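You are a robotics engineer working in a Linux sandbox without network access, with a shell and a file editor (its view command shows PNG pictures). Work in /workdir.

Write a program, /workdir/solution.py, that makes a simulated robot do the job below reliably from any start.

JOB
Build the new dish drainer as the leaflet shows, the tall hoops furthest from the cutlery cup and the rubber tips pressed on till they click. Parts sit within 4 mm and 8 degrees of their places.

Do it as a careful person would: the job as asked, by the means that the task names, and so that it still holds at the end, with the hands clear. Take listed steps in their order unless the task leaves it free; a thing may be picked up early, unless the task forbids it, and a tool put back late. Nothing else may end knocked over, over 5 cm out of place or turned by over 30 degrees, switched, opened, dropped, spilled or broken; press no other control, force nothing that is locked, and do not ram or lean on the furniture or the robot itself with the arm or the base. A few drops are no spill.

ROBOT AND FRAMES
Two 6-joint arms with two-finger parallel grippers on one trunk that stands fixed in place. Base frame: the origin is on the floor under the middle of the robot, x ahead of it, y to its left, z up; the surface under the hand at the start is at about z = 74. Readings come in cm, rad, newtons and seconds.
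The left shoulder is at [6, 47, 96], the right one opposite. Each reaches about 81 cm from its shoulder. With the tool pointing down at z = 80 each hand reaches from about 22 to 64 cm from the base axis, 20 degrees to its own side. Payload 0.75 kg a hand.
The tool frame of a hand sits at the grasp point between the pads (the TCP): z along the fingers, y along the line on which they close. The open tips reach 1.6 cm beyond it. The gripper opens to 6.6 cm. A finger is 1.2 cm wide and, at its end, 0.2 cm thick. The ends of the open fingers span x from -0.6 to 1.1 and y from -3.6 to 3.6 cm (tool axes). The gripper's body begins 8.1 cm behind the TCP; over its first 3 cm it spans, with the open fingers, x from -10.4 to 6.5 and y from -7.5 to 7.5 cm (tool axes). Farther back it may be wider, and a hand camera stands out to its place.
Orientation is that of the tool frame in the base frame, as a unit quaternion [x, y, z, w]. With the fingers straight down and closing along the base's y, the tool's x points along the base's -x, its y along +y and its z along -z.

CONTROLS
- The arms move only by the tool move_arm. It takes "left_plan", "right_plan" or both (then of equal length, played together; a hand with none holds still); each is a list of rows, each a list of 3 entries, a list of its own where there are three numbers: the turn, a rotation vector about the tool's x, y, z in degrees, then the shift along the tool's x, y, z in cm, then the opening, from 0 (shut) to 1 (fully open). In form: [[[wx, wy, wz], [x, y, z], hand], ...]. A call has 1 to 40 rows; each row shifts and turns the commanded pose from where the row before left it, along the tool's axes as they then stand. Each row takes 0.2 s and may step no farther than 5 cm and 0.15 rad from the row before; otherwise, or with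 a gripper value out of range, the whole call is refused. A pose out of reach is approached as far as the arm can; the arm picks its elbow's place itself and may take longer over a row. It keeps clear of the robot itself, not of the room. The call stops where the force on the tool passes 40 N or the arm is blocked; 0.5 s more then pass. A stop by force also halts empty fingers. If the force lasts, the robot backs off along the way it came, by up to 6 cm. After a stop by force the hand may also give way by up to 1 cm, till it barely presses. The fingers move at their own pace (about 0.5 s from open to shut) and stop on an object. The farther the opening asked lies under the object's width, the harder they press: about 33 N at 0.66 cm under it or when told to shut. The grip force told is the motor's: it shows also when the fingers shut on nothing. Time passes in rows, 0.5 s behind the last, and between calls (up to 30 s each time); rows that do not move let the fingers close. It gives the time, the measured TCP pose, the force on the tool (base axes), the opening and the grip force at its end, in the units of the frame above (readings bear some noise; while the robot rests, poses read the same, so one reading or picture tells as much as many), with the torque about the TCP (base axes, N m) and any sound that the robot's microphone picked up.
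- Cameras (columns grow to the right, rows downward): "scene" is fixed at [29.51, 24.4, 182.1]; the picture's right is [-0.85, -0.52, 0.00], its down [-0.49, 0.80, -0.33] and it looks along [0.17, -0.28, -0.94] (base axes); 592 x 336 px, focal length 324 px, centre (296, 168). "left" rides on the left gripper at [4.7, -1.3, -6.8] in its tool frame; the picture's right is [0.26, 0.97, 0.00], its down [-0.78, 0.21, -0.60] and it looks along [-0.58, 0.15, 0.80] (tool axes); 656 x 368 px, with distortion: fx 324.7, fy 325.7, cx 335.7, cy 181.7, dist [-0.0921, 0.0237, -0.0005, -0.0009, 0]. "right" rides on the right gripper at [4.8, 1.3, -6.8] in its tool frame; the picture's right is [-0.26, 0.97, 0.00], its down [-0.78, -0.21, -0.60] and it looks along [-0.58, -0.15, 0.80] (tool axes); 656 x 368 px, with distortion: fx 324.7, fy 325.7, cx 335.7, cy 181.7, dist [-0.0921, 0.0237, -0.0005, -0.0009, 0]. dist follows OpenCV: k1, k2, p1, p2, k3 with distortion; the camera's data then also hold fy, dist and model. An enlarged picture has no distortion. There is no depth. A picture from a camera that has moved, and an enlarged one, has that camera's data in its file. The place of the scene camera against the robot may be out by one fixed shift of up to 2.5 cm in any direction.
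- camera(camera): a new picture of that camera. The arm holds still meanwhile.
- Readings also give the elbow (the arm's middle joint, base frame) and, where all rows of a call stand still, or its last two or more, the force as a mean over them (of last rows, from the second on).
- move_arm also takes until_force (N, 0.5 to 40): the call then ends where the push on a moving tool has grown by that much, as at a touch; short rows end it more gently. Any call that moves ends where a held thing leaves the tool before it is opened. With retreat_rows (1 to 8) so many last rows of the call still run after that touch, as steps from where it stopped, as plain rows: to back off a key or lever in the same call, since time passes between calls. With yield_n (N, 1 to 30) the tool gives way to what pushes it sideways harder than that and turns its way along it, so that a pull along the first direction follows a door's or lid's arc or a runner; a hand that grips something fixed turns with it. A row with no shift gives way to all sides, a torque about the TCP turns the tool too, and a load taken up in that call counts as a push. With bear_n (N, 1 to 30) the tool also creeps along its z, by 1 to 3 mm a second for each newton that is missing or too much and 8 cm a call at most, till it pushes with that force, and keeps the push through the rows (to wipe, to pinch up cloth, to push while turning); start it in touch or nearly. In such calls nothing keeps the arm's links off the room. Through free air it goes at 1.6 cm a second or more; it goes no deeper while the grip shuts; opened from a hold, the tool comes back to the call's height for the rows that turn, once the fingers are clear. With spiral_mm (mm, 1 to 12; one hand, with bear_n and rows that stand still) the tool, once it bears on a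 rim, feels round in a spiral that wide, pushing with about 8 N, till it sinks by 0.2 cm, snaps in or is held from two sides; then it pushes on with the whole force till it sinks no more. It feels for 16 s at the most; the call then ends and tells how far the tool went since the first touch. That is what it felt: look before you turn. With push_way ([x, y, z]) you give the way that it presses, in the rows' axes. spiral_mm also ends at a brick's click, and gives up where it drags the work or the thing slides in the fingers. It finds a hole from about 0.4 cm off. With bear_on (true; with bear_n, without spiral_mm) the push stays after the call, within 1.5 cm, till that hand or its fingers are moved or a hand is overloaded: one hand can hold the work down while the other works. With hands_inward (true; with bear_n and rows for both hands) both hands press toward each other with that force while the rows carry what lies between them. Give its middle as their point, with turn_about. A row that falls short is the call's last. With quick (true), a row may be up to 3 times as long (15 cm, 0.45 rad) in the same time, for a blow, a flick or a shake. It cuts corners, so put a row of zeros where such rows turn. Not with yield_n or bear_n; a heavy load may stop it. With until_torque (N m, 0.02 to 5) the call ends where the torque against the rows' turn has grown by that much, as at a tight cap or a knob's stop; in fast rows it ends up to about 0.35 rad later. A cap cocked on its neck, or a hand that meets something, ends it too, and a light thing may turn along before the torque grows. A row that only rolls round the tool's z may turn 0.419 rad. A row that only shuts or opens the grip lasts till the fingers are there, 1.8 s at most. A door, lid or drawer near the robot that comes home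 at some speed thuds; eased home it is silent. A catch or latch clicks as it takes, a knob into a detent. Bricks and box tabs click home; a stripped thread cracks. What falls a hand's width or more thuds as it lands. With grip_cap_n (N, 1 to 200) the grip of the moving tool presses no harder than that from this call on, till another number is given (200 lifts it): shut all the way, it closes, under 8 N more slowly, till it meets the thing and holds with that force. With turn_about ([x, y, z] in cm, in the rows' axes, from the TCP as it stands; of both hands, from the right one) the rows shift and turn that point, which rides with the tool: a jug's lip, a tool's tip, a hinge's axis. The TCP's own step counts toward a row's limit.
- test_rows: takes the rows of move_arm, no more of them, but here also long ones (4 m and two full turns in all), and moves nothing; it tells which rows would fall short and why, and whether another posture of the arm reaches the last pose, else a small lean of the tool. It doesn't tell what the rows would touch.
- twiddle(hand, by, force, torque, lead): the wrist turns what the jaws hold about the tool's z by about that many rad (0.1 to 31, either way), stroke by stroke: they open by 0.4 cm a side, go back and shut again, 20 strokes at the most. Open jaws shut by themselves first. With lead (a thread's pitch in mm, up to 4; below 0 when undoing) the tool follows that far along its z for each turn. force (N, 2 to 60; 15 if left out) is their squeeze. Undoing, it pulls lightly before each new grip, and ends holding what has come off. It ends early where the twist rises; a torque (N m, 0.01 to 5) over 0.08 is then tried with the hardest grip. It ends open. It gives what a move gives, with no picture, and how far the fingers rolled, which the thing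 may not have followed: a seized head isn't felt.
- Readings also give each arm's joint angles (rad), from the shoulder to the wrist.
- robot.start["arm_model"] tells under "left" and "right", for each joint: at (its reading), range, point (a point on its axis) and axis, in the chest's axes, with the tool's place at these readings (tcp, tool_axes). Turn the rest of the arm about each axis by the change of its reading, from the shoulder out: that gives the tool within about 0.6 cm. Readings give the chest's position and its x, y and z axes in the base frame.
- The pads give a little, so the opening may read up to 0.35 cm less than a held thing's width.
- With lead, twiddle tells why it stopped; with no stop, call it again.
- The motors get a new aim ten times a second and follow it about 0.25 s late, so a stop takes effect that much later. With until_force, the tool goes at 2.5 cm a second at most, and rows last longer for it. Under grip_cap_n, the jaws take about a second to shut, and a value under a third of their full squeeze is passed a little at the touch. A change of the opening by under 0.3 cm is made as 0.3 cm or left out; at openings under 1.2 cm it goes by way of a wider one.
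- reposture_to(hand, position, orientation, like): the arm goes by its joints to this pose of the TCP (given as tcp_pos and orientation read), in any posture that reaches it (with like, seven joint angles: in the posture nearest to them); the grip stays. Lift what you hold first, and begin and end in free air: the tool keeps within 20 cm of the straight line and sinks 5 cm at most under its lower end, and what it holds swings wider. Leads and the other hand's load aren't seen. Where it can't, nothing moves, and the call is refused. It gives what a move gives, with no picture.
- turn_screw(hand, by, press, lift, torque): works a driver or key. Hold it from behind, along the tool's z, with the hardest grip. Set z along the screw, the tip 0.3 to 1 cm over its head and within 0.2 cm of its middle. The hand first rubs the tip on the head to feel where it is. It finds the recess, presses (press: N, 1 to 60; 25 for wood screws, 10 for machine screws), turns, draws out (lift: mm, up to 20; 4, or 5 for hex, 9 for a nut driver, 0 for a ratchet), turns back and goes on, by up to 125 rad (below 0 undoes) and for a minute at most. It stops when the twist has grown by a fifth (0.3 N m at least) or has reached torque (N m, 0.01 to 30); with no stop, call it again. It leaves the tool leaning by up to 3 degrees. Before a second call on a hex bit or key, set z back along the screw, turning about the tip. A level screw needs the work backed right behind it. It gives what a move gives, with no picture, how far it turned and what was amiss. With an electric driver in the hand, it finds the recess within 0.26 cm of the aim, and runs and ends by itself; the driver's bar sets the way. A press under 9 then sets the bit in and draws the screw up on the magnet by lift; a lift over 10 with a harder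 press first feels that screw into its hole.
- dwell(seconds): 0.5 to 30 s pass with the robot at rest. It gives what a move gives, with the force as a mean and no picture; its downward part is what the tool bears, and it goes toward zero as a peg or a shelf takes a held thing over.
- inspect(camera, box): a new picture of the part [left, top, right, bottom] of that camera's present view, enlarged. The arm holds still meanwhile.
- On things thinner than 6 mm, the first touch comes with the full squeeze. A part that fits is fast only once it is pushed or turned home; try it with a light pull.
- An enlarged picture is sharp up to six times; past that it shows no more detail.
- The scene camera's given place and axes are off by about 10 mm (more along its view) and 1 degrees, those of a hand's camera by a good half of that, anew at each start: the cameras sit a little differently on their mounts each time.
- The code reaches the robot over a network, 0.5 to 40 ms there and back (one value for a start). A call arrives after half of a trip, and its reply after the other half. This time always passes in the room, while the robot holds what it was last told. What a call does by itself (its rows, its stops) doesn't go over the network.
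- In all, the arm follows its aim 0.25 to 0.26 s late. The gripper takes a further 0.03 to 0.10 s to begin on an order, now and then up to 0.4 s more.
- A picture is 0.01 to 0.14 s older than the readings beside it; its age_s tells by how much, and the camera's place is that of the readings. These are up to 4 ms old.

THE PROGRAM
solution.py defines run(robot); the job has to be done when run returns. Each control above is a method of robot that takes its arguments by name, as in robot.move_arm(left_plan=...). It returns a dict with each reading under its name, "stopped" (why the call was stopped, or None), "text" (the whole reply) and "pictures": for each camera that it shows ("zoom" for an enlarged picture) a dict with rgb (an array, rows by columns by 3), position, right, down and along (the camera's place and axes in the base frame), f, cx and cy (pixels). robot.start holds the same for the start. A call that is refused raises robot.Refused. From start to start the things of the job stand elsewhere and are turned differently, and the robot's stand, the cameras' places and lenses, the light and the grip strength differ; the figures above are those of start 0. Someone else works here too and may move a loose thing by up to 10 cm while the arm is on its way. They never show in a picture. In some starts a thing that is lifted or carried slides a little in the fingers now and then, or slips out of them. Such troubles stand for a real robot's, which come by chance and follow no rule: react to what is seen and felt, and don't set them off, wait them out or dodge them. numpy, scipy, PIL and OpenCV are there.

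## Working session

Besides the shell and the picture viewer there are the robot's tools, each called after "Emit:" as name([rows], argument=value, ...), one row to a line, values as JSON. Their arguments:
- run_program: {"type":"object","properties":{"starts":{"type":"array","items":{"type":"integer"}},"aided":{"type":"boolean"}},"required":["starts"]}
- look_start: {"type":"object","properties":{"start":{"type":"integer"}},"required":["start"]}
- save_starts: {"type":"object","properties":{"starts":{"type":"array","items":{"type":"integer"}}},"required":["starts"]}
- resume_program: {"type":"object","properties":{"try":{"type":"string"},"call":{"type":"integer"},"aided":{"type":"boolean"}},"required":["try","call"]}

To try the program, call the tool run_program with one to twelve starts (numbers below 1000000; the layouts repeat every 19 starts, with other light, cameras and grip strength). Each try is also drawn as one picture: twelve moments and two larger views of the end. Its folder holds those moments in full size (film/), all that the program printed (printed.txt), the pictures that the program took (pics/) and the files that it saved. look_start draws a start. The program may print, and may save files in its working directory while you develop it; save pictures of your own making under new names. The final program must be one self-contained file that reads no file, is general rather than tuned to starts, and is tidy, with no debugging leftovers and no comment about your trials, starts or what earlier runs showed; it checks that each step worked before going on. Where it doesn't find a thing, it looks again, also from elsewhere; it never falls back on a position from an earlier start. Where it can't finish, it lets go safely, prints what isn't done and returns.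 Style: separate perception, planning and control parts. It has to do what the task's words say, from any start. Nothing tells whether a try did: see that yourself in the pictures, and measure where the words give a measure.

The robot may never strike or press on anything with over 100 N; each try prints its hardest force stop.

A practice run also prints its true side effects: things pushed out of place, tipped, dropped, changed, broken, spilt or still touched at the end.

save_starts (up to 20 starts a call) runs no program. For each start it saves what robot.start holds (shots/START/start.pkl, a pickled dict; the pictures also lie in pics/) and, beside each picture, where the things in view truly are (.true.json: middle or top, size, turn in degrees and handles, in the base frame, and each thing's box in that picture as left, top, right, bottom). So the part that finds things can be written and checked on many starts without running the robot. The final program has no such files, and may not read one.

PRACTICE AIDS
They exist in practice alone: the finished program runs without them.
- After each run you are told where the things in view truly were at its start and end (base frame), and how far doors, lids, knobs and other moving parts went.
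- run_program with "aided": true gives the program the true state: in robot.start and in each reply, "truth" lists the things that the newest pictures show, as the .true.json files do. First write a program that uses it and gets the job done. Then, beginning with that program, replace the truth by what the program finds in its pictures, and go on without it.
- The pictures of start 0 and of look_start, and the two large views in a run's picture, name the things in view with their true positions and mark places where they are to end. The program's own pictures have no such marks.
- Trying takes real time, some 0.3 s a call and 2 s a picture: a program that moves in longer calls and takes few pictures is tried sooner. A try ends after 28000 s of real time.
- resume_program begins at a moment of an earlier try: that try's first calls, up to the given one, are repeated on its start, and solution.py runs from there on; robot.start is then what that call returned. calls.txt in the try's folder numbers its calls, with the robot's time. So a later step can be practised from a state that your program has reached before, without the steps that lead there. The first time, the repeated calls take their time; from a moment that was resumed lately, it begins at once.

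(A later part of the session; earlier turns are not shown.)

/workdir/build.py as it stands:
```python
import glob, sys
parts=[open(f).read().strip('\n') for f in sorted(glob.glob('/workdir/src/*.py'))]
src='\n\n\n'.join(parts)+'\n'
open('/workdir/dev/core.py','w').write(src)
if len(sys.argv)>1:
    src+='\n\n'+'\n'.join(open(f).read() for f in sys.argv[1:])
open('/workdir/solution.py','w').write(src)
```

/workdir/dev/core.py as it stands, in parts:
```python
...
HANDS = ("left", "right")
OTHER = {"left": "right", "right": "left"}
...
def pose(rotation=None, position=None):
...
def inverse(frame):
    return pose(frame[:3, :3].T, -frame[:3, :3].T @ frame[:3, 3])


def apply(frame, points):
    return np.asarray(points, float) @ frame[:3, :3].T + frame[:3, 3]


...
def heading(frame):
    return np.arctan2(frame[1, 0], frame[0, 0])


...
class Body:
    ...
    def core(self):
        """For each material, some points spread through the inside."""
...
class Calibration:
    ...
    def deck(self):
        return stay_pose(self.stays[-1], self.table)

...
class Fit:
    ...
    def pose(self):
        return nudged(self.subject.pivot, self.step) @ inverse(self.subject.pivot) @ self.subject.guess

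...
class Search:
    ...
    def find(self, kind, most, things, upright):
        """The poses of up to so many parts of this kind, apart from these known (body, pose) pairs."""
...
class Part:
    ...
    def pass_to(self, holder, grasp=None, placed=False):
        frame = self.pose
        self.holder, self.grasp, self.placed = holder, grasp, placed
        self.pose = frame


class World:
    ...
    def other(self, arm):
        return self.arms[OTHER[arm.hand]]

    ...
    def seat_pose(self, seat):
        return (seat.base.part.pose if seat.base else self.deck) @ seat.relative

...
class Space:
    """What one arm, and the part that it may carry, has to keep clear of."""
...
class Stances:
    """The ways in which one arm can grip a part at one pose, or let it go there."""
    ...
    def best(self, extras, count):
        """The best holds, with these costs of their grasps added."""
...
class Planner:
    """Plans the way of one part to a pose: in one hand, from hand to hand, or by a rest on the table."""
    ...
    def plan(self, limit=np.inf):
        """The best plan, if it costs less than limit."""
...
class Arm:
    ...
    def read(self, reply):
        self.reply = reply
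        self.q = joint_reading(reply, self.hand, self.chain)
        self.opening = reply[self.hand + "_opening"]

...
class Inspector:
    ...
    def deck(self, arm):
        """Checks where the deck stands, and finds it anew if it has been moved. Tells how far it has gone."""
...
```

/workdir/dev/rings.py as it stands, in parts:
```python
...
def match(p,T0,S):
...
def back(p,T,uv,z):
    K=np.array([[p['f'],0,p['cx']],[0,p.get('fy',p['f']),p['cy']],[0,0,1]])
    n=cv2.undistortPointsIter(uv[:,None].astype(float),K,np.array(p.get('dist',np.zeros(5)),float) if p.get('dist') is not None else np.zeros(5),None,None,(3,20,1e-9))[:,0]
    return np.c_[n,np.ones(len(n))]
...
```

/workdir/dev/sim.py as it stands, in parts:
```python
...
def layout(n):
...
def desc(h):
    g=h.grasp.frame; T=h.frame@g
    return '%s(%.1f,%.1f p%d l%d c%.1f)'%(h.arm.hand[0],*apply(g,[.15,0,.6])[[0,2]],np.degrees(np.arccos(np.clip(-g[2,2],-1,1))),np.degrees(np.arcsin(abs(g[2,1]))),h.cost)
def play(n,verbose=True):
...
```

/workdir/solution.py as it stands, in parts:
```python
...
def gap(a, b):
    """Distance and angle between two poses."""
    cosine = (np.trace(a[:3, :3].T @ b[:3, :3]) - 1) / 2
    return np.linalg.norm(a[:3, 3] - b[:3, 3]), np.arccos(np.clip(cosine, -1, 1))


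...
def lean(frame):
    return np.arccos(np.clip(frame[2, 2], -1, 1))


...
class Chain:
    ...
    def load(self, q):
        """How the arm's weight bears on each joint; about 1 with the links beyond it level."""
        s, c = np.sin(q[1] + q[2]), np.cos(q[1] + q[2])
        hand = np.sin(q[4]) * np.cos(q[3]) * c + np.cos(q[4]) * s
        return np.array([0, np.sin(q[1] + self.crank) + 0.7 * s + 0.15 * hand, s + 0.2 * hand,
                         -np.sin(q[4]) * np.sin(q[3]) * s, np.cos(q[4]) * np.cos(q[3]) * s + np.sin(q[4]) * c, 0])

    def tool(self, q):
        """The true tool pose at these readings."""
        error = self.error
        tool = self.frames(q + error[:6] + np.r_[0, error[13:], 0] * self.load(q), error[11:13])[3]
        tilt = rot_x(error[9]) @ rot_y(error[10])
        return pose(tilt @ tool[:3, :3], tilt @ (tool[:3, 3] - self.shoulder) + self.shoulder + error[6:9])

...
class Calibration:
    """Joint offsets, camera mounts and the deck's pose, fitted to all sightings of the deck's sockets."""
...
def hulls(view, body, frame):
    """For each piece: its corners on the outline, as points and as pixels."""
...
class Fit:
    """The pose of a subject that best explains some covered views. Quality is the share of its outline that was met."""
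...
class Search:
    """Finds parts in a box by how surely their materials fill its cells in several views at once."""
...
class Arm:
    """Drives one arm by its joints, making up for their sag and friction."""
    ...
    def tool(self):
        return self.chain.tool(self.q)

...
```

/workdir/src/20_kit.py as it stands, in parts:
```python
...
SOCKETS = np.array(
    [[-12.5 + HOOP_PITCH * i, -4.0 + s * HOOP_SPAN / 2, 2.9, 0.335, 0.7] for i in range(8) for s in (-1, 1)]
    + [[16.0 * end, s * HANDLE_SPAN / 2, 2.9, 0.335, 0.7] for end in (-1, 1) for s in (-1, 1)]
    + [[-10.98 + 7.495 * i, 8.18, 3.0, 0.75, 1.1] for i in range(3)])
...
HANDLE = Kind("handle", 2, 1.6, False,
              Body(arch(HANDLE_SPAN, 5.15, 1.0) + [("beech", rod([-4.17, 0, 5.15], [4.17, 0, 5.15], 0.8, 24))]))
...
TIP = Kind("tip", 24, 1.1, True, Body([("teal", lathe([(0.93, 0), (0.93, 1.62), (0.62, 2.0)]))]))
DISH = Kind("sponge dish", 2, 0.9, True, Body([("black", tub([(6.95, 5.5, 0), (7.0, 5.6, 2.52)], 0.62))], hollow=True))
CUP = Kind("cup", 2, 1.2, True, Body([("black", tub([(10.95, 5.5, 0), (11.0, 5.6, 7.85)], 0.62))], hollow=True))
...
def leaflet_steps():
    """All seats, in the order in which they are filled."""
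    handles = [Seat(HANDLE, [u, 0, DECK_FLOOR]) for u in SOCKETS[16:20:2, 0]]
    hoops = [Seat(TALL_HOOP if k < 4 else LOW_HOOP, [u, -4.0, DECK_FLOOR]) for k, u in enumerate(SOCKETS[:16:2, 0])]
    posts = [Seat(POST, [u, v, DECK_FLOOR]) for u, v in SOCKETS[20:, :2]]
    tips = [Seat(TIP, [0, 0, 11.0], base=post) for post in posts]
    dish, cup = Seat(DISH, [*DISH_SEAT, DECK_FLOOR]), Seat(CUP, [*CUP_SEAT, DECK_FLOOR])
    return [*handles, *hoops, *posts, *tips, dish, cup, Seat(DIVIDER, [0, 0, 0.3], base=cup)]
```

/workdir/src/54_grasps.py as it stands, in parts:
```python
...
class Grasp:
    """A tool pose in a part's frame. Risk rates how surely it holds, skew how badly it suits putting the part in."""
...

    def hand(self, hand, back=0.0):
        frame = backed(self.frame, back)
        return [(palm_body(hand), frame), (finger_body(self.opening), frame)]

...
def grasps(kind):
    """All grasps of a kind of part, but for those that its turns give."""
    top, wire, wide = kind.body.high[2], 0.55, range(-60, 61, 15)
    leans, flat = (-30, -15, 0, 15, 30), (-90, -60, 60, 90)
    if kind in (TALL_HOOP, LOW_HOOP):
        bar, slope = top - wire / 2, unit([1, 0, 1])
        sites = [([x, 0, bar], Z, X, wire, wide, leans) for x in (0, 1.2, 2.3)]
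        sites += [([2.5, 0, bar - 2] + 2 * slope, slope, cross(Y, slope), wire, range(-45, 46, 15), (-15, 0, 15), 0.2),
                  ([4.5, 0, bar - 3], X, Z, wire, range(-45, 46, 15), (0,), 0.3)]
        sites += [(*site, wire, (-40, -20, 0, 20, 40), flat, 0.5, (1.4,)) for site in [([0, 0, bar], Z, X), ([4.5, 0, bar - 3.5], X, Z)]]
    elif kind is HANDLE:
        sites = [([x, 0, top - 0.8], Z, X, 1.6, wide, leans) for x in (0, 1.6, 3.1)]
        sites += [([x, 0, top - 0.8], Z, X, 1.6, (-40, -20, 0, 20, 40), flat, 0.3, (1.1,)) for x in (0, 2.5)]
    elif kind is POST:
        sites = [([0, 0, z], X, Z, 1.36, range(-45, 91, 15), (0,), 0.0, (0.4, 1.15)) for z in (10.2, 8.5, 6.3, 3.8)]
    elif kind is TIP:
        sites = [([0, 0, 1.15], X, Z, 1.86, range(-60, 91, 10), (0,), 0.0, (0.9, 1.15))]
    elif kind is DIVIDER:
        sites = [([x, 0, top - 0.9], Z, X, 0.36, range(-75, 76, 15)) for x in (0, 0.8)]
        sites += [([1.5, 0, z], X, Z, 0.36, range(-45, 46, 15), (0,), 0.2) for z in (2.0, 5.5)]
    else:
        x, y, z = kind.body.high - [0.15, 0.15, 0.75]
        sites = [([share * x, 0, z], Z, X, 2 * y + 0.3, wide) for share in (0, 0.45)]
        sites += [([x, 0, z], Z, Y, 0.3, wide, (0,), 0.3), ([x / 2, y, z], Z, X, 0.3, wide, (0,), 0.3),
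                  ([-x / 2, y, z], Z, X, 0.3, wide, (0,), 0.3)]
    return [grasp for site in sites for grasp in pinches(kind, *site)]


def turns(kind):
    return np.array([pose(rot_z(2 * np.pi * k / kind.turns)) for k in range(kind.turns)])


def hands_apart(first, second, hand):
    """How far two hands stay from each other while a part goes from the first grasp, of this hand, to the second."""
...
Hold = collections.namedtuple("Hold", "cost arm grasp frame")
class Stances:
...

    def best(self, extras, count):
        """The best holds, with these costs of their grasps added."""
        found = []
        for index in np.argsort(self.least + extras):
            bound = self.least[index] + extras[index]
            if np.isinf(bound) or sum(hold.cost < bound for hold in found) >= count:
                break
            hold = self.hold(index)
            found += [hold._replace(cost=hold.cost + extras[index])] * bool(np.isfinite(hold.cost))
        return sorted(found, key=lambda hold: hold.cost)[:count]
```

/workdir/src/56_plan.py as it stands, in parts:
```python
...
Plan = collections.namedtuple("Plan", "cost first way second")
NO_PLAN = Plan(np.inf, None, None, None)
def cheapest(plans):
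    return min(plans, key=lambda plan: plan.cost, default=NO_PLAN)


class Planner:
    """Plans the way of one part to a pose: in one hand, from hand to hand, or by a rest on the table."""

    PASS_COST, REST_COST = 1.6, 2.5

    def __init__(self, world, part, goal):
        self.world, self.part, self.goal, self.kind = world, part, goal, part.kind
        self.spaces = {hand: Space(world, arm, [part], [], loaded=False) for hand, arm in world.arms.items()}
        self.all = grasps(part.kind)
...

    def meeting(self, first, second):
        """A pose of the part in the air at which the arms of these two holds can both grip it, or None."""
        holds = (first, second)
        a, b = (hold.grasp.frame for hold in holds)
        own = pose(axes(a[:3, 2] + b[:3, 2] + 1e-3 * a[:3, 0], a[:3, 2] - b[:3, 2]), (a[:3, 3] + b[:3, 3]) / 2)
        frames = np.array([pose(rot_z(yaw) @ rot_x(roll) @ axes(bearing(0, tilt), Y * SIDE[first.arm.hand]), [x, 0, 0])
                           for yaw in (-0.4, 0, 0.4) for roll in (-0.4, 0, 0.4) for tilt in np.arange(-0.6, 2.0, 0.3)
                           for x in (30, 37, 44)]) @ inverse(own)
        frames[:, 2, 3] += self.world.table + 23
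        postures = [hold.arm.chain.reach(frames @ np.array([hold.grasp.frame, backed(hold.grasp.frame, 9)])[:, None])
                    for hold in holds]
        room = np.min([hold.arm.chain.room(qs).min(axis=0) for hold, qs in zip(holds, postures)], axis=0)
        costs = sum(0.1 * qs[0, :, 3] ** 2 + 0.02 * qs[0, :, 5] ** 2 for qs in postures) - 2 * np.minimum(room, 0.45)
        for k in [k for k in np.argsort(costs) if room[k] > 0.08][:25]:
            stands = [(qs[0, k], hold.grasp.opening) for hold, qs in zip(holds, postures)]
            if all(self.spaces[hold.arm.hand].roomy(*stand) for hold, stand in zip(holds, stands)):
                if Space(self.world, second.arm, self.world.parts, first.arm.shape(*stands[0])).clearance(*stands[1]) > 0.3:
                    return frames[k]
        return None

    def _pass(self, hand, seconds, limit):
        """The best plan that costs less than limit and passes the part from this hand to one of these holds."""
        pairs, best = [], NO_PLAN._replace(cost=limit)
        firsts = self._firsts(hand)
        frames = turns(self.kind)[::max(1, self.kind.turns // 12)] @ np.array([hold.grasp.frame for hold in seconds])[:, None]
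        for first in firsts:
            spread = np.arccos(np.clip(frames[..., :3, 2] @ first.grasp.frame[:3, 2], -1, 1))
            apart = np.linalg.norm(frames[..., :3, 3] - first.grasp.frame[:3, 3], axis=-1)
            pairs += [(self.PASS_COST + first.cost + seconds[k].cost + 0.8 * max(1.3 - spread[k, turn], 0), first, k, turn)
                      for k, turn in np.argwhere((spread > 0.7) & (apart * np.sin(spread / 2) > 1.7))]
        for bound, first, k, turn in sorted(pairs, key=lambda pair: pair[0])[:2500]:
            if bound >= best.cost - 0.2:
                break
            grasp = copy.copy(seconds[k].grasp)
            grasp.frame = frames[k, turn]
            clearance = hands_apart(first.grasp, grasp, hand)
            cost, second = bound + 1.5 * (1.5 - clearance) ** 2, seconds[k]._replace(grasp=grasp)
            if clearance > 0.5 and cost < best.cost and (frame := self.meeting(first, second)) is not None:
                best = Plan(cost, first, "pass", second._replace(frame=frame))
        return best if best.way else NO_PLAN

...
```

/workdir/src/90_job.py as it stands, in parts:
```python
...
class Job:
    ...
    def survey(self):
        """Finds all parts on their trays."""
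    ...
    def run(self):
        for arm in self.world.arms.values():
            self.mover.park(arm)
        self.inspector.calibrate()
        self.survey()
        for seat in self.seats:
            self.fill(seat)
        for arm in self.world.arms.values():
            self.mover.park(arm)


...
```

```bash
cd /workdir/dev; cat > dbg2.py <<'E'
from sim import *
for n in range(19):
    job=layout(n); w=job.world; d=w.seat_pose(job.seats[16])[:3,3]
    cup=[p for p in w.parts if p.kind is CUP][0]; h=[p for p in w.parts if p.kind is HANDLE]
    print(n,w.deck[:2,3],'%.0f'%np.degrees(heading(w.deck)),'dish seat dist %.1f'%np.hypot(d[0]-6,d[1]+47),'cup in deck',apply(inverse(w.deck),cup.pose[:3,3])[:2],'%.0f'%np.degrees(heading(inverse(w.deck)@cup.pose)),'handles',np.mean([apply(inverse(w.deck),p.pose[:3,3])[:2] for p in h],0),len(h),'%.0f'%np.degrees(heading(inverse(w.deck)@h[0].pose)))
E
python3 dbg2.py
```

```text
0 [48.1 -9.8] -87 dish seat dist 56.1 cup in deck [25.79 -4.66] 87 handles [-25.88  -1.75] 2 84
1 [56.7  0.9] -87 dish seat dist 69.0 cup in deck [27.03 -5.82] 87 handles [-25.65  -2.21] 2 82
2 [43.   6.1] -86 dish seat dist 61.6 cup in deck [26.38 -6.96] 85 handles [-24.52  -1.54] 2 82
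3 [43.8 -4.6] -95 dish seat dist 53.4 cup in deck [26.45 -1.7 ] 95 handles [-26.39  -7.03] 2 95
4 [47.7  0.1] -93 dish seat dist 59.8 cup in deck [26.02 -1.54] 93 handles [-27.45  -5.54] 2 91
5 [40.9 -3. ] -91 dish seat dist 52.9 cup in deck [27.32 -0.62] 88 handles [-25.77   1.05] 2 91
6 [53.8  0.2] -87 dish seat dist 66.2 cup in deck [25.76 -5.36] 87 handles [-25.14  -2.04] 2 93
7 [52.5  5.2] -91 dish seat dist 67.1 cup in deck [25.83 -1.75] 89 handles [-27.48  -4.18] 2 93
8 [48.2 -3.5] -91 dish seat dist 58.6 cup in deck [26.94 -2.03] 95 handles [-24.07  -5.02] 2 91
9 [ 53.5 -14.5] -87 dish seat dist 59.1 cup in deck [26.07 -5.07] 87 handles [-25.97  -0.74] 2 86
10 [41.9 -4.9] -92 dish seat dist 52.4 cup in deck [25.96 -1.19] 92 handles [-27.12  -1.45] 2 89
11 [52.3  0.6] -87 dish seat dist 65.2 cup in deck [25.86 -5.26] 87 handles [-23.6   -3.17] 2 88
12 [47. -4.] -91 dish seat dist 57.3 cup in deck [26.7   0.17] 86 handles [-26.92  -4.62] 2 86
13 [48.4  1.8] -89 dish seat dist 62.3 cup in deck [26.73 -4.27] 85 handles [-25.41  -2.96] 2 90
14 [53.6 -3.8] -83 dish seat dist 64.8 cup in deck [26.34 -7.06] 83 handles [-24.5   1.9] 2 84
15 [56.6  1.1] -91 dish seat dist 68.1 cup in deck [27.    0.47] 85 handles [-23.35  -2.81] 2 93
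16 [52.2 -9.1] -96 dish seat dist 58.1 cup in deck [27.3   2.37] 94 handles [-23.83  -3.81] 2 97
17 [41.4 -8.7] -93 dish seat dist 49.6 cup in deck [26.77 -0.6 ] 97 handles [-26.38  -3.03] 2 87
18 [42.6  0.8] -84 dish seat dist 58.2 cup in deck [26.16 -5.57] 84 handles [-24.04   0.92] 2 83
```

```bash
cd /workdir; python3 - <<'E'
s=open('src/20_kit.py').read()
s=s.replace("for u, v in SOCKETS[20:, :2]]","for u, v in SOCKETS[[21, 20, 22], :2]]")
open('src/20_kit.py','w').write(s)
s=open('src/54_grasps.py').read()
old=s[s.index("        x, y, z = kind.body.high - [0.15, 0.15, 0.75]"):s.index("    return [grasp for site in sites")]
new='''        x, y, z = kind.body.high - [0.15, 0.15, 0.6]
        fine, depths = range(-60, 61, 5 if kind is DISH else 15), (1.2,) if kind is DISH else (0.3, 1.0)
        sites = [([share * x, 0, z], Z, X, 2 * y + 0.3, fine, (0,), 0.0, depths) for share in (0, 0.3, 0.6)]
        sites += [([x, share * y, z], Z, Y, 0.3, fine, (0,), 0.3, depths) for share in (-0.55, 0, 0.55)]
        sites += [([share * x, y, z], Z, X, 0.3, fine, (0,), 0.3, depths) for share in (-0.55, 0, 0.55)]
'''
s=s.replace(old,new); open('src/54_grasps.py','w').write(s)
E
python3 build.py; cd dev; cat > dbg2.py <<'E'
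from sim import *
import re
for n in map(int,sys.argv[1:]):
    o=play(n,False)
    print(n,' '.join(''.join(c[0] for c in re.findall('pass|rest|FAIL',t))+(re.findall(r'\[([\d.]+)\]',t) or ['-'])[0] for t in o),'| dish',o[16][o[16].find(' in '):],flush=True)
E
(python3 dbg2.py 0 1 2 3 4 5 6 7 8 9 > /tmp/a.txt &  python3 dbg2.py 10 11 12 13 14 15 16 17 18 > /tmp/b.txt; wait); cat /tmp/a.txt /tmp/b.txt
```

```text
0 handle  FAIL 0.4s
0 low hoop  FAIL 0.3s
0 0.0 F- 0.0 0.7 0.9 1.6 p3.9 2.9 p4.4 F- 0.2 0.8 0.0 0.5 0.9 0.4 1.7 - 0.0 | dish  in r(-1.8,2.5 p0 l0 c0.6)
1 sponge dish  FAIL 1.2s
1 0.0 p2.7 0.0 0.6 0.7 1.0 2.3 1.2 2.3 2.3 p3.8 p4.1 1.3 r4.6 r4.2 1.0 F- 0.0 0.2 | dish L
2 0.0 1.4 0.0 0.3 0.3 0.3 1.0 0.4 0.5 0.5 0.6 p2.1 0.2 1.4 r3.3 0.7 2.0 - 0.0 | dish  in r(3.3,2.5 p0 l0 c0.9)
3 handle  FAIL 0.2s
3 0.0 F- 0.0 0.4 0.4 0.6 1.9 0.7 1.2 1.6 0.2 0.7 0.0 0.5 0.9 0.4 1.7 - 0.0 | dish  in r(-1.8,2.5 p0 l0 c0.6)
4 0.0 p3.3 0.0 0.4 0.4 0.5 1.8 0.6 0.7 1.6 0.4 p2.6 0.2 0.8 r3.5 0.5 1.8 - 0.0 | dish  in r(3.3,2.5 p0 l0 c0.7)
5 0.0 p3.6 0.0 0.3 0.4 0.4 2.0 0.6 0.7 1.4 0.2 0.6 0.0 0.5 0.7 0.4 1.7 - 0.0 | dish  in r(-1.8,2.5 p0 l0 c0.6)
6 0.0 p3.5 0.0 0.6 0.6 0.7 2.1 1.0 1.7 2.3 1.6 p3.9 0.4 r4.1 r3.8 0.9 3.1 - 0.0 | dish  in r(3.3,2.4 p29 l0 c1.8)
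7 0.0 p3.6 0.0 0.4 0.4 0.5 1.5 0.5 0.6 1.2 p2.9 p3.9 0.7 1.6 r3.7 0.9 3.1 0.0 0.1 | dish  in r(3.3,2.4 p29 l0 c1.8)
8 0.0 p2.2 0.0 0.4 0.6 0.6 2.3 0.9 1.6 2.6 0.4 p3.8 0.2 0.7 1.7 0.5 1.8 - 0.0 | dish  in r(3.3,2.5 p0 l0 c0.7)
9 low hoop  FAIL 0.6s
9 low hoop  FAIL 0.3s
9 0.6 p3.0 0.5 1.8 2.3 p4.0 p4.0 4.5 F- F- 0.2 0.8 0.1 0.5 0.7 0.4 1.8 - 0.0 | dish  in r(3.3,2.5 p0 l0 c0.7)
10 0.0 p2.2 0.0 0.4 0.4 0.6 2.1 0.7 1.4 1.6 0.2 0.6 0.0 0.4 0.9 0.3 1.7 - 0.0 | dish  in r(-1.8,2.5 p0 l0 c0.6)
11 0.0 p3.5 0.0 0.4 0.6 0.6 2.0 0.9 1.6 2.2 1.4 p3.8 0.4 1.5 r3.8 0.7 2.8 - 0.0 | dish  in r(3.3,2.5 p14 l0 c1.6)
12 0.0 p3.3 0.0 0.4 0.6 0.6 2.3 0.9 1.6 2.6 0.2 1.5 0.1 0.8 1.0 0.4 1.8 - 0.0 | dish  in r(-1.8,2.5 p0 l0 c0.7)
13 handle  FAIL 0.3s
13 0.0 F- 0.0 0.4 0.4 0.4 1.7 0.5 0.7 1.4 0.7 p4.0 0.2 0.9 r3.5 0.7 2.2 - 0.0 | dish  in r(3.3,2.5 p4 l0 c1.1)
14 0.0 p2.3 0.0 0.6 0.9 0.9 p3.4 2.4 2.9 p5.6 0.8 p3.8 0.4 0.9 r3.8 0.7 2.9 - 0.0 | dish  in r(3.3,2.5 p14 l0 c1.8)
15 sponge dish  FAIL 1.3s
15 0.0 p3.3 0.0 0.6 0.6 0.7 2.0 1.2 1.4 2.4 p4.0 p4.5 0.9 r4.7 r4.2 0.9 F- 0.0 0.2 | dish L
16 low hoop  FAIL 0.3s
16 0.2 p2.3 0.2 1.0 0.9 1.3 p3.5 2.2 3.1 F- 0.4 1.8 0.2 0.7 1.1 0.5 1.8 - 0.0 | dish  in r(3.3,2.5 p0 l0 c0.7)
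17 low hoop  FAIL 0.4s
17 0.0 p3.6 0.0 0.4 0.6 0.7 2.4 1.2 1.7 F- 0.0 0.2 0.0 0.4 0.5 0.3 1.7 - 0.0 | dish  in r(-1.8,2.5 p0 l0 c0.6)
18 0.0 p3.6 0.0 0.3 0.3 0.4 1.5 0.4 0.5 1.1 0.4 p1.9 0.2 0.6 2.8 0.5 1.8 - 0.0 | dish  in r(3.3,2.5 p0 l0 c0.7)
```

```bash
cd /workdir/dev; cat > dbg1.py <<'E'
from sim import *
import core
n,K=map(int,sys.argv[1:3])
job=layout(n); w=job.world
def put(k):
    seat=job.seats[k]; c=sorted([p for p in w.parts if p.kind is seat.kind and not p.placed],key=lambda p:p.pose[0,3]); part=c[0]
    part.pass_to(None,placed=True); part.pose=w.seat_pose(seat); seat.part=part
for k in range(K): put(k)
seat=job.seats[K]
def rep(st,name):
    ex=np.array([g.risk+g.skew for g in st.choices]); b=st.best(ex,100)
    print(name,'reachable',np.isfinite(st.least).sum(),'of',len(st.least),[desc(h) for h in b[:7]], len(b))
ha=core.hands_apart; log=[]
def h2(*a):
    r=ha(*a); log.append(r); return r
core.hands_apart=h2
m=Planner.meeting; ml=[]
def m2(s,*a):
    r=m(s,*a); ml.append(r is not None); return r
Planner.meeting=m2
for part in [p for p in w.parts if p.kind is seat.kind and not p.placed]:
    pl=Planner(w,part,w.seat_pose(seat)); print(part.pose[:3,3],pl.goal[:3,3])
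    for h in HANDS: rep(pl.starts[h],'start '+h); rep(Stances(pl.spaces[h],pl.all,pl.goal),'goal '+h)
    p=pl.plan(); print(p.cost,len(log),np.sum(np.array(log)>.5),len(ml),sum(ml))
E
python3 dbg1.py 3 1;  python3 dbg1.py 17 9; python3 dbg1.py 9 9
```

```text
[46.8 22.3 74.4] [ 42.41 -20.54  75.4 ]
start left reachable 555 of 620 ['l(0.0,5.0 p0 l0 c0.0)', 'l(0.0,5.0 p0 l0 c0.0)', 'l(0.1,5.0 p14 l0 c0.0)', 'l(-0.1,5.0 p14 l0 c0.0)', 'l(-0.1,5.0 p14 l0 c0.0)', 'l(0.1,5.0 p14 l0 c0.0)', 'l(1.6,5.0 p0 l0 c0.2)'] 100
goal left reachable 1 of 620 [] 0
start right reachable 0 of 620 [] 0
goal right reachable 565 of 620 ['r(0.0,5.0 p0 l0 c0.0)', 'r(0.0,5.0 p0 l0 c0.0)', 'r(-0.1,5.0 p14 l0 c0.0)', 'r(0.1,5.0 p14 l0 c0.0)', 'r(0.1,5.0 p14 l0 c0.0)', 'r(-0.1,5.0 p14 l0 c0.0)', 'r(1.6,5.0 p0 l0 c0.2)'] 100
inf 29 0 0 0
[48.75 29.73 74.4 ] [ 37.11 -14.18  75.4 ]
start left reachable 596 of 732 ['l(0.0,5.8 p0 l0 c0.0)', 'l(0.0,5.8 p0 l0 c0.0)', 'l(-0.1,5.8 p14 l0 c0.0)', 'l(0.1,5.8 p14 l0 c0.0)', 'l(-0.1,5.8 p14 l0 c0.0)', 'l(0.1,5.8 p14 l0 c0.0)', 'l(1.2,5.8 p0 l0 c0.1)'] 100
goal left reachable 178 of 732 ['l(4.1,5.8 p32 l10 c2.1)', 'l(2.5,6.3 p33 l14 c2.3)', 'l(4.2,5.7 p46 l10 c2.3)', 'l(2.5,6.3 p33 l14 c2.3)', 'l(2.6,6.3 p46 l14 c2.6)', 'l(3.8,5.2 p32 l10 c2.8)', 'l(3.8,5.3 p46 l10 c3.0)'] 13
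start right reachable 0 of 732 [] 0
goal right reachable 626 of 732 ['r(0.0,6.4 p0 l0 c0.3)', 'r(0.0,6.4 p0 l0 c0.3)', 'r(0.0,5.8 p14 l14 c0.3)', 'r(0.0,5.8 p14 l14 c0.3)', 'r(0.0,5.8 p14 l14 c0.3)', 'r(0.0,5.8 p14 l14 c0.3)', 'r(0.0,5.8 p0 l0 c0.4)'] 100
inf 0 0 0 0
[59.33 24.1  74.4 ] [ 49.8 -20.4  75.4]
start left reachable 570 of 732 ['l(0.1,5.8 p14 l0 c0.0)', 'l(-0.1,5.8 p14 l0 c0.0)', 'l(-0.1,5.8 p14 l0 c0.0)', 'l(0.1,5.8 p14 l0 c0.0)', 'l(1.2,5.8 p0 l0 c0.1)', 'l(1.2,5.8 p0 l0 c0.1)', 'l(0.1,5.8 p29 l0 c0.2)'] 100
goal left reachable 0 of 732 [] 0
start right reachable 0 of 732 [] 0
goal right reachable 586 of 732 ['r(0.0,6.4 p0 l0 c0.3)', 'r(0.0,6.4 p0 l0 c0.3)', 'r(0.0,5.8 p14 l14 c0.3)', 'r(0.0,5.8 p14 l14 c0.3)', 'r(0.0,5.8 p0 l0 c0.4)', 'r(0.0,5.8 p0 l0 c0.4)', 'r(1.2,6.4 p0 l0 c0.5)'] 100
3.8218027791123657 37 1 1 1
```

```bash
cd /workdir; python3 - <<'E'
s=open('src/54_grasps.py').read()
i=s.index("    def best(self, extras, count):")
s=s[:i]+'''
class InAir:
    """Like Stances, for a part in the air: there the arm is free to use any of these grasps."""

    def __init__(self, arm, choices, frame=None):
        self.arm, self.choices, self.frame, self.least = arm, choices, frame, np.zeros(len(choices))

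    def hold(self, index):
        return Hold(0.0 if self.choices[index].fits else np.inf, self.arm, self.choices[index], self.frame)
'''
open('src/54_grasps.py','w').write(s)
s=open('src/56_plan.py').read()
head=s[:s.index("class Planner:")]
meeting=s[s.index("    def meeting(self"):s.index("    def _pass(self")]
s=head+'''def ratings(choices, share):
    """The costs of these grasps, with this share of their skew."""
    return np.array([grasp.risk + share * grasp.skew for grasp in choices])


class Planner:
    """Plans the way of one part to a pose: in one hand, from hand to hand, or by a rest on the table."""

    PASS_COST, REST_COST = 1.6, 2.5

    def __init__(self, world, part, goal, hold=None):
        self.world, self.part, self.goal, self.kind = world, part, goal, part.kind
        self.spaces = {hand: Space(world, arm, [part], [], loaded=False) for hand, arm in world.arms.items()}
        self.all = grasps(part.kind)
        if part.holder and not hold:
            hold = Hold(0.0, part.holder, part.grasp.moved(inverse(part.relative)), part.pose)
        self.starts = {hold.arm.hand: InAir(hold.arm, [hold.grasp], hold.frame)} if hold else self._stances(part.pose)

    def _stances(self, frame):
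        return {hand: Stances(space, self.all, frame) for hand, space in self.spaces.items()}

    def _carry(self, starts, frame, way):
        """The best plan that takes the part to frame in one hand."""
        best = NO_PLAN
        for hand, firsts in starts.items():
            seconds, extras = Stances(self.spaces[hand], firsts.choices, frame), ratings(firsts.choices, 1)
            bounds = extras + firsts.least + seconds.least
            for index in np.argsort(bounds):
                if bounds[index] >= best.cost - 0.1:
                    break
                second = seconds.hold(index)
                if extras[index] + second.cost < best.cost:
                    first = firsts.hold(index)
                    best = cheapest([best, Plan(extras[index] + first.cost + second.cost, first, way, second)])
        return best

'''+meeting+'''    def _pairs(self, firsts, seconds, extras):
        """Pairs of holds whose hands come from different sides, each with its cost so far; roughly the cheapest first."""
        own, first_extras = np.array([grasp.frame for grasp in firsts.choices])[:, None, None], ratings(firsts.choices, 0.1)
        frames = turns(self.kind)[::max(1, self.kind.turns // 12)] @ np.array([grasp.frame for grasp in self.all])[:, None]
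        spread = np.arccos(np.clip(np.sum(frames[..., :3, 2] * own[..., :3, 2], axis=-1), -1, 1))
        apart = np.linalg.norm(frames[..., :3, 3] - own[..., :3, 3], axis=-1) * np.sin(spread / 2)
        costs = self.PASS_COST + first_extras[:, None, None] + extras[:, None] + 0.8 * np.maximum(1.3 - spread, 0)
        bounds = np.where((spread > 0.7) & (apart > 1.5), costs + firsts.least[:, None, None] + seconds.least[:, None], np.inf)
        order = np.argsort(bounds, axis=None)[:np.isfinite(bounds).sum()]
        for i, k, turn in zip(*np.unravel_index(order, bounds.shape)):
            second = seconds.hold(k)
            if np.isfinite(second.cost) and np.isfinite((first := firsts.hold(i)).cost):
                yield (bounds[i, k, turn], costs[i, k, turn] + first.cost + second.cost,
                       first, second._replace(grasp=second.grasp.moved(frames[k, turn])))

    def _pass(self, firsts, seconds, extras, limit):
        """The best plan that costs less than limit and passes the part from one hand to the other."""
        best, patience = NO_PLAN._replace(cost=limit), 6000
        for bound, cost, first, second in self._pairs(firsts, seconds, extras):
            if bound >= best.cost - 0.2 or patience < 0:
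                break
            if cost < best.cost - 0.1:
                clearance = hands_apart(first.grasp, second.grasp, first.arm.hand)
                cost, patience = cost + 1.5 * (1.5 - clearance) ** 2, patience - (8 if best.way else 1)
                if clearance > 0.5 and cost < best.cost:
                    frame, patience = self.meeting(first, second), patience - 20
                    best = best if frame is None else Plan(cost, first, "pass", second._replace(frame=frame))
        return best if best.way else NO_PLAN

    def _passes(self, limit):
        for hand, firsts in self.starts.items():
            yield self._pass(firsts, Stances(self.spaces[OTHER[hand]], self.all, self.goal), ratings(self.all, 1), limit)

    def _relays(self):
        """Plans that pass the part to the other hand, only to take it back with a better grasp."""
        random = np.random.default_rng(0)
        for _, (hand, firsts) in itertools.product(range(6), self.starts.items()):
            extras = ratings(self.all, 0) + random.exponential(20, len(self.all))
            there = self._pass(firsts, InAir(self.world.arms[OTHER[hand]], self.all), extras, np.inf)
            if there.way and (back := Planner(self.world, self.part, self.goal, there.second).plan(relay=False)).way:
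                yield there._replace(cost=there.cost + back.cost)

    def _rests(self):
        """Plans that set the part down on the free table in front of the deck, where a hand can take it on."""
        size, things = self.kind.body.high[0], self.world.things([self.part])
        for u, v in sorted(itertools.product((0, -5, 5, -10, 10), (2.5, 5, 9)), key=lambda spot: abs(spot[0]) + abs(spot[1] - 5)):
            spot = self.world.deck @ pose(None, [u, -12 - size - v, 0])
            if spot[0, 3] - size > 23.5 and all(body.clearance(frame, spot[None, :3, 3], 9) > size + 3 for body, frame in things):
                down = self._carry(self.starts, spot, "rest")
                if down.way and (on := self._carry(self._stances(spot), self.goal, "insert")).way:
                    yield down._replace(cost=self.REST_COST + down.cost + on.cost)

    def plan(self, limit=np.inf, relay=True):
        """The best plan, if it costs less than limit."""
        best = self._carry(self.starts, self.goal, "insert")
        if self.kind is not TIP and min(best.cost, limit) > self.PASS_COST + 0.5:
            best = cheapest([best, *self._passes(min(best.cost, limit))])
        if self.kind.stands and min(best.cost, limit) > self.REST_COST + 1.5:
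            best = cheapest([best, *itertools.islice(self._rests(), 2)])
        if relay and self.kind is not TIP and np.isinf(min(best.cost, limit)):
            best = next(self._relays(), NO_PLAN)
        return best
'''
open('src/56_plan.py','w').write(s)
s=open('src/54_grasps.py').read()
s=s.replace('''    def hand(self, hand, back=0.0):''','''    def moved(self, frame):
        """The same grasp, taken as sound, at another pose in the part's frame."""
        grasp = Grasp(self.kind, frame, self.width, self.risk, self.skew)
        grasp.fits = True
        return grasp

    def hand(self, hand, back=0.0):''')
open('src/54_grasps.py','w').write(s)
E
python3 build.py; cd dev; time (python3 dbg2.py 0 1 2 3 4 5 6 7 8 9 > /tmp/a.txt &  python3 dbg2.py 10 11 12 13 14 15 16 17 18 > /tmp/b.txt; wait); cat /tmp/a.txt /tmp/b.txt | cut -d'|' -f1
```

```text
0 0.0 p2.6 0.0 0.7 0.9 1.6 p3.4 p2.7 p2.7 p2.7 0.2 0.8 0.0 0.5 0.9 0.4 1.7 - 0.0 
1 sponge dish  FAIL 3.6s
1 0.0 p2.4 0.0 0.6 0.7 1.0 2.3 1.2 2.3 2.3 p3.8 p4.3 1.3 r4.6 r4.2 1.0 F- 0.0 0.2 
2 0.0 1.4 0.0 0.3 0.3 0.3 1.0 0.4 0.5 0.5 0.6 p2.1 0.2 1.4 r3.3 0.7 2.0 - 0.0 
3 0.0 p2.2 0.0 0.4 0.4 0.6 1.9 0.7 1.2 1.6 0.2 0.7 0.0 0.5 0.9 0.4 1.7 - 0.0 
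4 0.0 p2.2 0.0 0.4 0.4 0.5 1.8 0.6 0.7 1.6 0.4 p2.5 0.2 0.8 r3.5 0.5 1.8 - 0.0 
5 0.0 p2.4 0.0 0.3 0.4 0.4 2.0 0.6 0.7 1.4 0.2 0.6 0.0 0.5 0.7 0.4 1.7 - 0.0 
6 0.0 p2.4 0.0 0.6 0.6 0.7 2.1 1.0 1.7 2.3 1.6 p2.8 0.4 r4.1 r3.8 0.9 3.1 - 0.0 
7 0.0 p2.2 0.0 0.4 0.4 0.5 1.5 0.5 0.6 1.2 p2.8 p4.1 0.7 1.6 r3.7 0.9 3.1 0.0 0.1 
8 0.0 p2.2 0.0 0.4 0.6 0.6 2.3 0.9 1.6 2.6 0.4 p3.7 0.2 0.7 1.7 0.5 1.8 - 0.0 
9 0.6 p2.6 0.5 1.8 2.3 p2.7 p3.2 p2.7 p2.7 p2.7 0.2 0.8 0.1 0.5 0.7 0.4 1.8 - 0.0 
10 0.0 p2.3 0.0 0.4 0.4 0.6 2.1 0.7 1.4 1.6 0.2 0.6 0.0 0.4 0.9 0.3 1.7 - 0.0 
11 0.0 p2.4 0.0 0.4 0.6 0.6 2.0 0.9 1.6 2.2 1.4 p3.6 0.4 1.5 r3.8 0.7 2.8 - 0.0 
12 0.0 p2.2 0.0 0.4 0.6 0.6 2.3 0.9 1.6 2.6 0.2 1.5 0.1 0.8 1.0 0.4 1.8 - 0.0 
13 0.0 p2.5 0.0 0.4 0.4 0.4 1.7 0.5 0.7 1.4 0.7 p4.0 0.2 0.9 r3.5 0.7 2.2 - 0.0 
14 0.0 p2.3 0.0 0.6 0.9 0.9 p3.2 2.3 p2.7 p2.7 0.8 p2.9 0.4 0.9 r3.8 0.7 2.9 - 0.0 
15 sponge dish  FAIL 5.0s
15 0.0 p2.3 0.0 0.6 0.6 0.7 2.0 1.2 1.4 2.4 p4.0 p4.6 0.9 r4.7 r4.2 0.9 F- 0.0 0.2 
16 0.2 p2.3 0.2 1.0 0.9 1.3 p3.2 2.1 p2.7 p2.7 0.4 1.8 0.2 0.7 1.1 0.5 1.8 - 0.0 
17 0.0 p2.3 0.0 0.4 0.6 0.7 2.4 1.2 1.7 p2.7 0.0 0.2 0.0 0.4 0.5 0.3 1.7 - 0.0 
18 0.0 p2.4 0.0 0.3 0.3 0.4 1.5 0.4 0.5 1.1 0.4 p1.9 0.2 0.6 2.8 0.5 1.8 - 0.0 
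real	1m19.966s
user	2m25.143s
sys	0m1.633s
```

```bash
cd /workdir; cat > dev/hook.py <<'E'
# ---------------- development hook (never part of the final file) ----------------
import os, time, pickle, traceback, re, sys
np.set_printoptions(precision=2, suppress=True, linewidth=200)
_L = dict(depth=0, calls=0, clock=0.0, pic=0, t0=time.time(), truth={})
def LOG(*a):
    with open('log.txt', 'a') as f: print('%4d %4.0f ' % (_L['calls'], _L['clock']) + ' ' * _L['depth'], *a, file=f)
def _pz(T): return '[%.2f %.2f %.2f h%.0f l%.1f]' % (*T[:3, 3], np.degrees(heading(T)), np.degrees(lean(T)))
def _d(o):
    if isinstance(o, Part): return o.kind.name + _pz(o.pose)
    if isinstance(o, Arm): return o.hand
    if isinstance(o, Seat): return 'seat ' + o.kind.name
    if isinstance(o, Hold):
        g = o.grasp.frame
        return '%s(%.1f,%.1f,%.1f p%d l%d c%.1f)' % (o.arm.hand[0], *apply(g, [.15, 0, .6]), np.degrees(np.arccos(np.clip(-g[2, 2], -1, 1))), np.degrees(np.arcsin(min(1, abs(g[2, 1])))), o.cost)
    if isinstance(o, Plan): return 'plan %.1f %s %s %s' % (o.cost, _d(o.first), o.way, _d(o.second)) if o.way else 'noplan'
    if isinstance(o, Fit): return 'fit q%.2f n%d v%d d%.3f step %s %s' % (o.quality, o.count, len(o.views), o.doubt, np.degrees(o.step[:3]).round(1), o.step[3:].round(2))
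    if isinstance(o, (float, np.floating)): return '%.2f' % o
    if isinstance(o, (bool, np.bool_, int, str)): return str(o)
    if type(o) is tuple: return ' '.join(map(_d, o))
    return ''
class _Robot:
    def __init__(s, r): s.r = r; s.start = r.start; s.Refused = r.Refused
    def __getattr__(s, n):
        def call(**k):
            _L['calls'] += 1
            try: o = getattr(s.r, n)(**k)
            except s.Refused as e:
                LOG('REFUSED', n, str(e)[:200]); raise
            _L['clock'] = o.get('clock', _L['clock']); _L['last'] = o
            odd = [l for l in o['text'].split('\n') if l.strip() and not re.match(r'(left|right)_|clock|chest|Picture|picture', l)]
            odd = [l for l in odd if l not in _L.setdefault('plain', set())]
            if n in ('camera', 'inspect'): odd = []
            if odd or o['stopped']: LOG('!!', n, o['stopped'], ' | '.join(odd)[:260])
            for t in o.get('truth') or []: _L['truth'].setdefault(t['name'], []).append(t)
            return o
        return call
def _draw(f):
    ims = []; k = 0
    for o in getattr(f, 'outlines', []):
        im = (255 * (o.view.rgb / 255.) ** .65).astype(np.uint8)
        for p in o.pixels:
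            ok = f.matched[k] if hasattr(f, 'matched') and k < len(f.matched) else 0
            cv2.circle(im, tuple(int(round(a)) for a in p), 1, (0, 255, 0) if ok else (255, 0, 0), -1); k += 1
        ims.append(cv2.resize(im, (492, 276), interpolation=cv2.INTER_AREA))
    return ims
def _save(ims, name):
    if not ims: return ''
    os.makedirs('dbg', exist_ok=True); _L['pic'] += 1; n = '%03d_%s' % (_L['pic'], name)
    cv2.imwrite('dbg/' + n + '.jpg', np.hstack(ims)[:, :, ::-1], [cv2.IMWRITE_JPEG_QUALITY, 80]); return n
def _wrap(cls, name, pre=True):
    f = getattr(cls, name)
    def g(self, *a, **k):
        head = ' '.join(x for x in map(_d, a) if x)
        if pre: LOG('>', name, head)
        _L['depth'] += 1; _L['fit'] = None
        try: r = f(self, *a, **k)
        except Trouble as e:
            _L['depth'] -= 1; LOG('X', name, e, _fitinfo(name, True)); raise
        _L['depth'] -= 1
        after = ' '.join(_d(x) for x in a if isinstance(x, Part))
        if isinstance(r, Fit): _L['fit'] = r
        info = _fitinfo(name, r is None and name == 'measure')
        if not pre: LOG('=', name, head if not after else after, '->', _d(r) if not isinstance(r, Fit) else '', info)
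        return r
    setattr(cls, name, g)
def _fitinfo(name, bad):
    f = _L.get('fit'); _L['fit'] = None
    if f is None or name not in ('measure', 'glance'): return ''
    if bad or f.quality < CFG.get('keep', 0.5):
        pickle.dump((f.views, f.subject), open('fit_%03d.pkl' % (_L['pic'] + 1), 'wb'))
    return _d(f) + ' ' + _save(_draw(f), name)
_fi = Fit.__init__
def _fi2(s, *a, **k): _fi(s, *a, **k); _L['fit'] = s
Fit.__init__ = _fi2
for c, names in [(Handler, 'pick hand_over set_down insert'), (Inspector, 'calibrate'), (Job, 'survey')]:
    for n in names.split(): _wrap(c, n)
for c, names in [(Inspector, 'measure glance deck in_hand standing'), (Job, 'choose seated'), (Arm, 'settle'), (Handler, '_lower _press'), (Mover, 'park')]:
    for n in names.split(): _wrap(c, n, False)
_sj = Arm.set_jaws
def _sj2(s, o):
    _sj(s, o)
    if o == 0: LOG('gripped', s.hand, s.opening)
Arm.set_jaws = _sj2
_be = Arm.bear
def _be2(s, q, f):
    _be(s, q, f); LOG('bear', f, 'off', (s.tool[:3, 3] - s.chain.tool(q)[:3, 3]).round(2), 'F', s.reply[s.hand + '_contact_force'], 'turn %.1f' % np.degrees(gap(s.tool, s.chain.tool(q))[1]))
Arm.bear = _be2
_ca = Calibration.add
def _ca2(s, v, m):
    r = _ca(s, v, m); _L.setdefault('cal', []).append(int(r)); _L['calobj'] = s; return r
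Calibration.add = _ca2
_sf = Search.find
def _sf2(s, kind, most, things, upright):
    r = _sf(s, kind, most, things, upright)
    ims = []
    for v in s.views:
        im = (255 * (v.rgb / 255.) ** .65).astype(np.uint8)
        for T in r:
            for _, px in hulls(v, kind.body, T): cv2.polylines(im, [px.round().astype(np.int32)], True, (0, 255, 0))
        ims.append(cv2.resize(im, (492, 276), interpolation=cv2.INTER_AREA))
    bad = len(r) < most
    if bad and CFG.get('keepsearch'): pickle.dump((s.views, s.low, kind.name, things), open('search_%03d.pkl' % (_L['pic'] + 1), 'wb'))
    LOG('find', kind.name, len(r), 'of', most, *map(_pz, r), _save(ims, 'find') if bad or not upright else '')
    return r
Search.find = _sf2
class _Stop(BaseException): pass
class _P(pickle.Pickler):
    def persistent_id(s, o):
        if isinstance(o, _Robot): return 'robot'
        for k, v in globals().items():
            if o is v and isinstance(v, (Kind, Body)): return k
        if isinstance(o, Body):
            for k, v in globals().items():
                if isinstance(v, Kind) and v.body is o: return k + '.body'
        if isinstance(o, type) and o.__name__ in globals() and globals()[o.__name__] is o and o.__module__ == __name__: return o.__name__
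class _U(pickle.Unpickler):
    def persistent_load(s, k): return _L['robot'] if k == 'robot' else eval(k)
class pickle_:
    loads = staticmethod(pickle.loads)
    @staticmethod
    def dump(o, f): _P(f).dump(o); f.close()
_pk = pickle; pickle = pickle_
_fill = Job.fill
def _fill2(s, seat):
    k = s.seats.index(seat)
    if k >= CFG.get('stop', 99): raise _Stop()
    if seat.part or k in CFG.get('skip', ()): return
    if k == 0 and 'calobj' in _L:
        LOG('cal', ''.join(map(str, _L['cal'])), 'table %.2f' % s.world.table, _pz(s.world.deck), *[np.degrees(a.chain.error[:6]).round(1) for a in s.world.arms.values()])
    os.makedirs('state', exist_ok=True); pickle.dump(s, open('state/%02d_%d.pkl' % (k, _L['calls']), 'wb'))
    LOG('==== seat', k, seat.kind.name, 'real %.0f' % (time.time() - _L['t0'])); _fill(s, seat)
Job.fill = _fill2
_print = print
def print(*a, **k):
    if 'file' in k: return _print(*a, **k)
    LOG('PRINT', *a)
    if CFG.get('print'): _print(*a)
_run = run
def run(robot):
    robot = _L['robot'] = _Robot(robot)
    try:
        if CFG.get('state'):
            job = _U(open(CFG['state'], 'rb')).load(); _L['calls'] = int(CFG['state'].split('_')[-1][:-4])
            if 'script' in CFG: CFG['script'](job)
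            else: job.build()
        else: _run(robot)
    except _Stop: pass
    except Exception:
        LOG(traceback.format_exc()); _print(traceback.format_exc()[-700:])
    LOG('END real %.0f' % (time.time() - _L['t0']))
E
cat > mk.sh <<'E'
#!/bin/bash
# usage: ./mk.sh "dict(stop=3)" [extra files]
cd /workdir; echo "CFG = ${1:-{\}}" > dev/cfg.py; shift; python3 build.py dev/cfg.py dev/hook.py "$@"; python3 -m py_compile solution.py
E
chmod +x mk.sh; python3 - <<'E'
s=open('/workdir/src/90_job.py').read()
s=s.replace('''        self.survey()
        for seat in self.seats:''','''        self.survey()
        self.build()

    def build(self):
        for seat in self.seats:''')
open('/workdir/src/90_job.py','w').write(s)
E
./mk.sh "dict(stop=3,keepsearch=1)"; cat dev/cfg.py
```

```text
CFG = dict(stop=3,keepsearch=1)
```

Emit:
run_program(starts=[5])

```text
start 5: the program ran to its end; ended at 175 s after 79 calls; force stops 0; side effects: none; picture: runs/020_start5/film.png
truly, at the start (base frame, cm): drainer deck middle [40.9, -3.0, 75.5], turned -91.0 degrees; tall plate hoop middle [50.0, 40.0, 79.3], turned -90.0 degrees; tall plate hoop middle [34.7, 31.3, 79.3], turned -90.0 degrees; tall plate hoop middle [50.1, 31.4, 79.3], turned -90.0 degrees; tall plate hoop middle [34.6, 39.9, 79.3], turned -90.0 degrees; low saucer hoop middle [50.0, 35.7, 77.6], turned -90.0 degrees; low saucer hoop middle [34.7, 27.0, 77.6], turned -90.0 degrees; low saucer hoop middle [50.1, 27.1, 77.6], turned -90.0 degrees; low saucer hoop middle [34.6, 35.6, 77.6], turned -90.0 degrees; beech drainer handle middle [50.1, 22.8, 77.4], turned -90.0 degrees; beech drainer handle middle [34.7, 22.7, 77.4], turned -90.0 degrees; beech glass post middle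 [52.2, -28.9, 80.4], turned -93.0 degrees; beech glass post middle [51.9, -34.4, 80.4], turned -93.0 degrees; beech glass post middle [51.7, -39.9, 80.4], turned -93.0 degrees; black cutlery cup middle [39.8, -30.3, 78.4], turned -93.0 degrees; teal cutlery divider middle [44.7, -42.6, 79.3], turned -93.0 degrees
truly, at the end (base frame, cm): drainer deck middle [40.9, -3.0, 75.5], turned -91.0 degrees; tall plate hoop middle [50.0, 40.0, 79.3], turned -90.0 degrees; tall plate hoop middle [34.7, 31.3, 79.3], turned -90.0 degrees; tall plate hoop middle [50.1, 31.4, 79.3], turned -90.0 degrees; tall plate hoop middle [34.6, 39.9, 79.3], turned -90.0 degrees; low saucer hoop middle [50.0, 35.7, 77.6], turned -90.0 degrees; low saucer hoop middle [34.7, 27.0, 77.6], turned -90.0 degrees; low saucer hoop middle [50.1, 27.1, 77.6], turned -90.0 degrees; low saucer hoop middle [34.6, 35.6, 77.6], turned -90.0 degrees; beech drainer handle middle [50.1, 22.8, 77.4], turned -90.0 degrees; beech drainer handle middle [34.7, 22.7, 77.4], turned -90.0 degrees; beech glass post middle [52.2, -28.9, 80.4], turned -93.0 degrees; beech glass post middle [51.9, -34.4, 80.4], turned -93.0 degrees; beech glass post middle [51.7, -39.9, 80.4], turned -93.0 degrees; black cutlery cup middle [39.8, -30.3, 78.4], turned -93.0 degrees; teal cutlery divider middle [44.7, -42.6, 79.3], turned -93.0 degrees
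own in ranked[:5] if self.mover.travel(arm, q)), None)
                                                     ~~~~~~~~~~~~~~~~~^^^^^^^^
  File "solution.py", line 1633, in travel
    arm.follow(path, 0.7 if self.world.held_by(arm) else 1.0, pause=1, learn=0.5)
    ~~~~~~~~~~^^^^^^^^^^^^^^^^^^^^^^^^^^^^^^^^^^^^^^^^^^^^^^^^^^^^^^^^^^^^^^^^^^^
  File "solution.py", line 1568, in follow
    self._play(rows)
    ~~~~~~~~~~^^^^^^
  File "solution.py", line 1546, in _play
    raise Trouble(f"the {self.hand} arm stopped: {self.reply['stopped'] or 'out of reach'}")
<run_path>.Trouble: the right arm stopped: stopped in row 12 (right hand): the arm was blocked; the commanded pose is now the measured one
```

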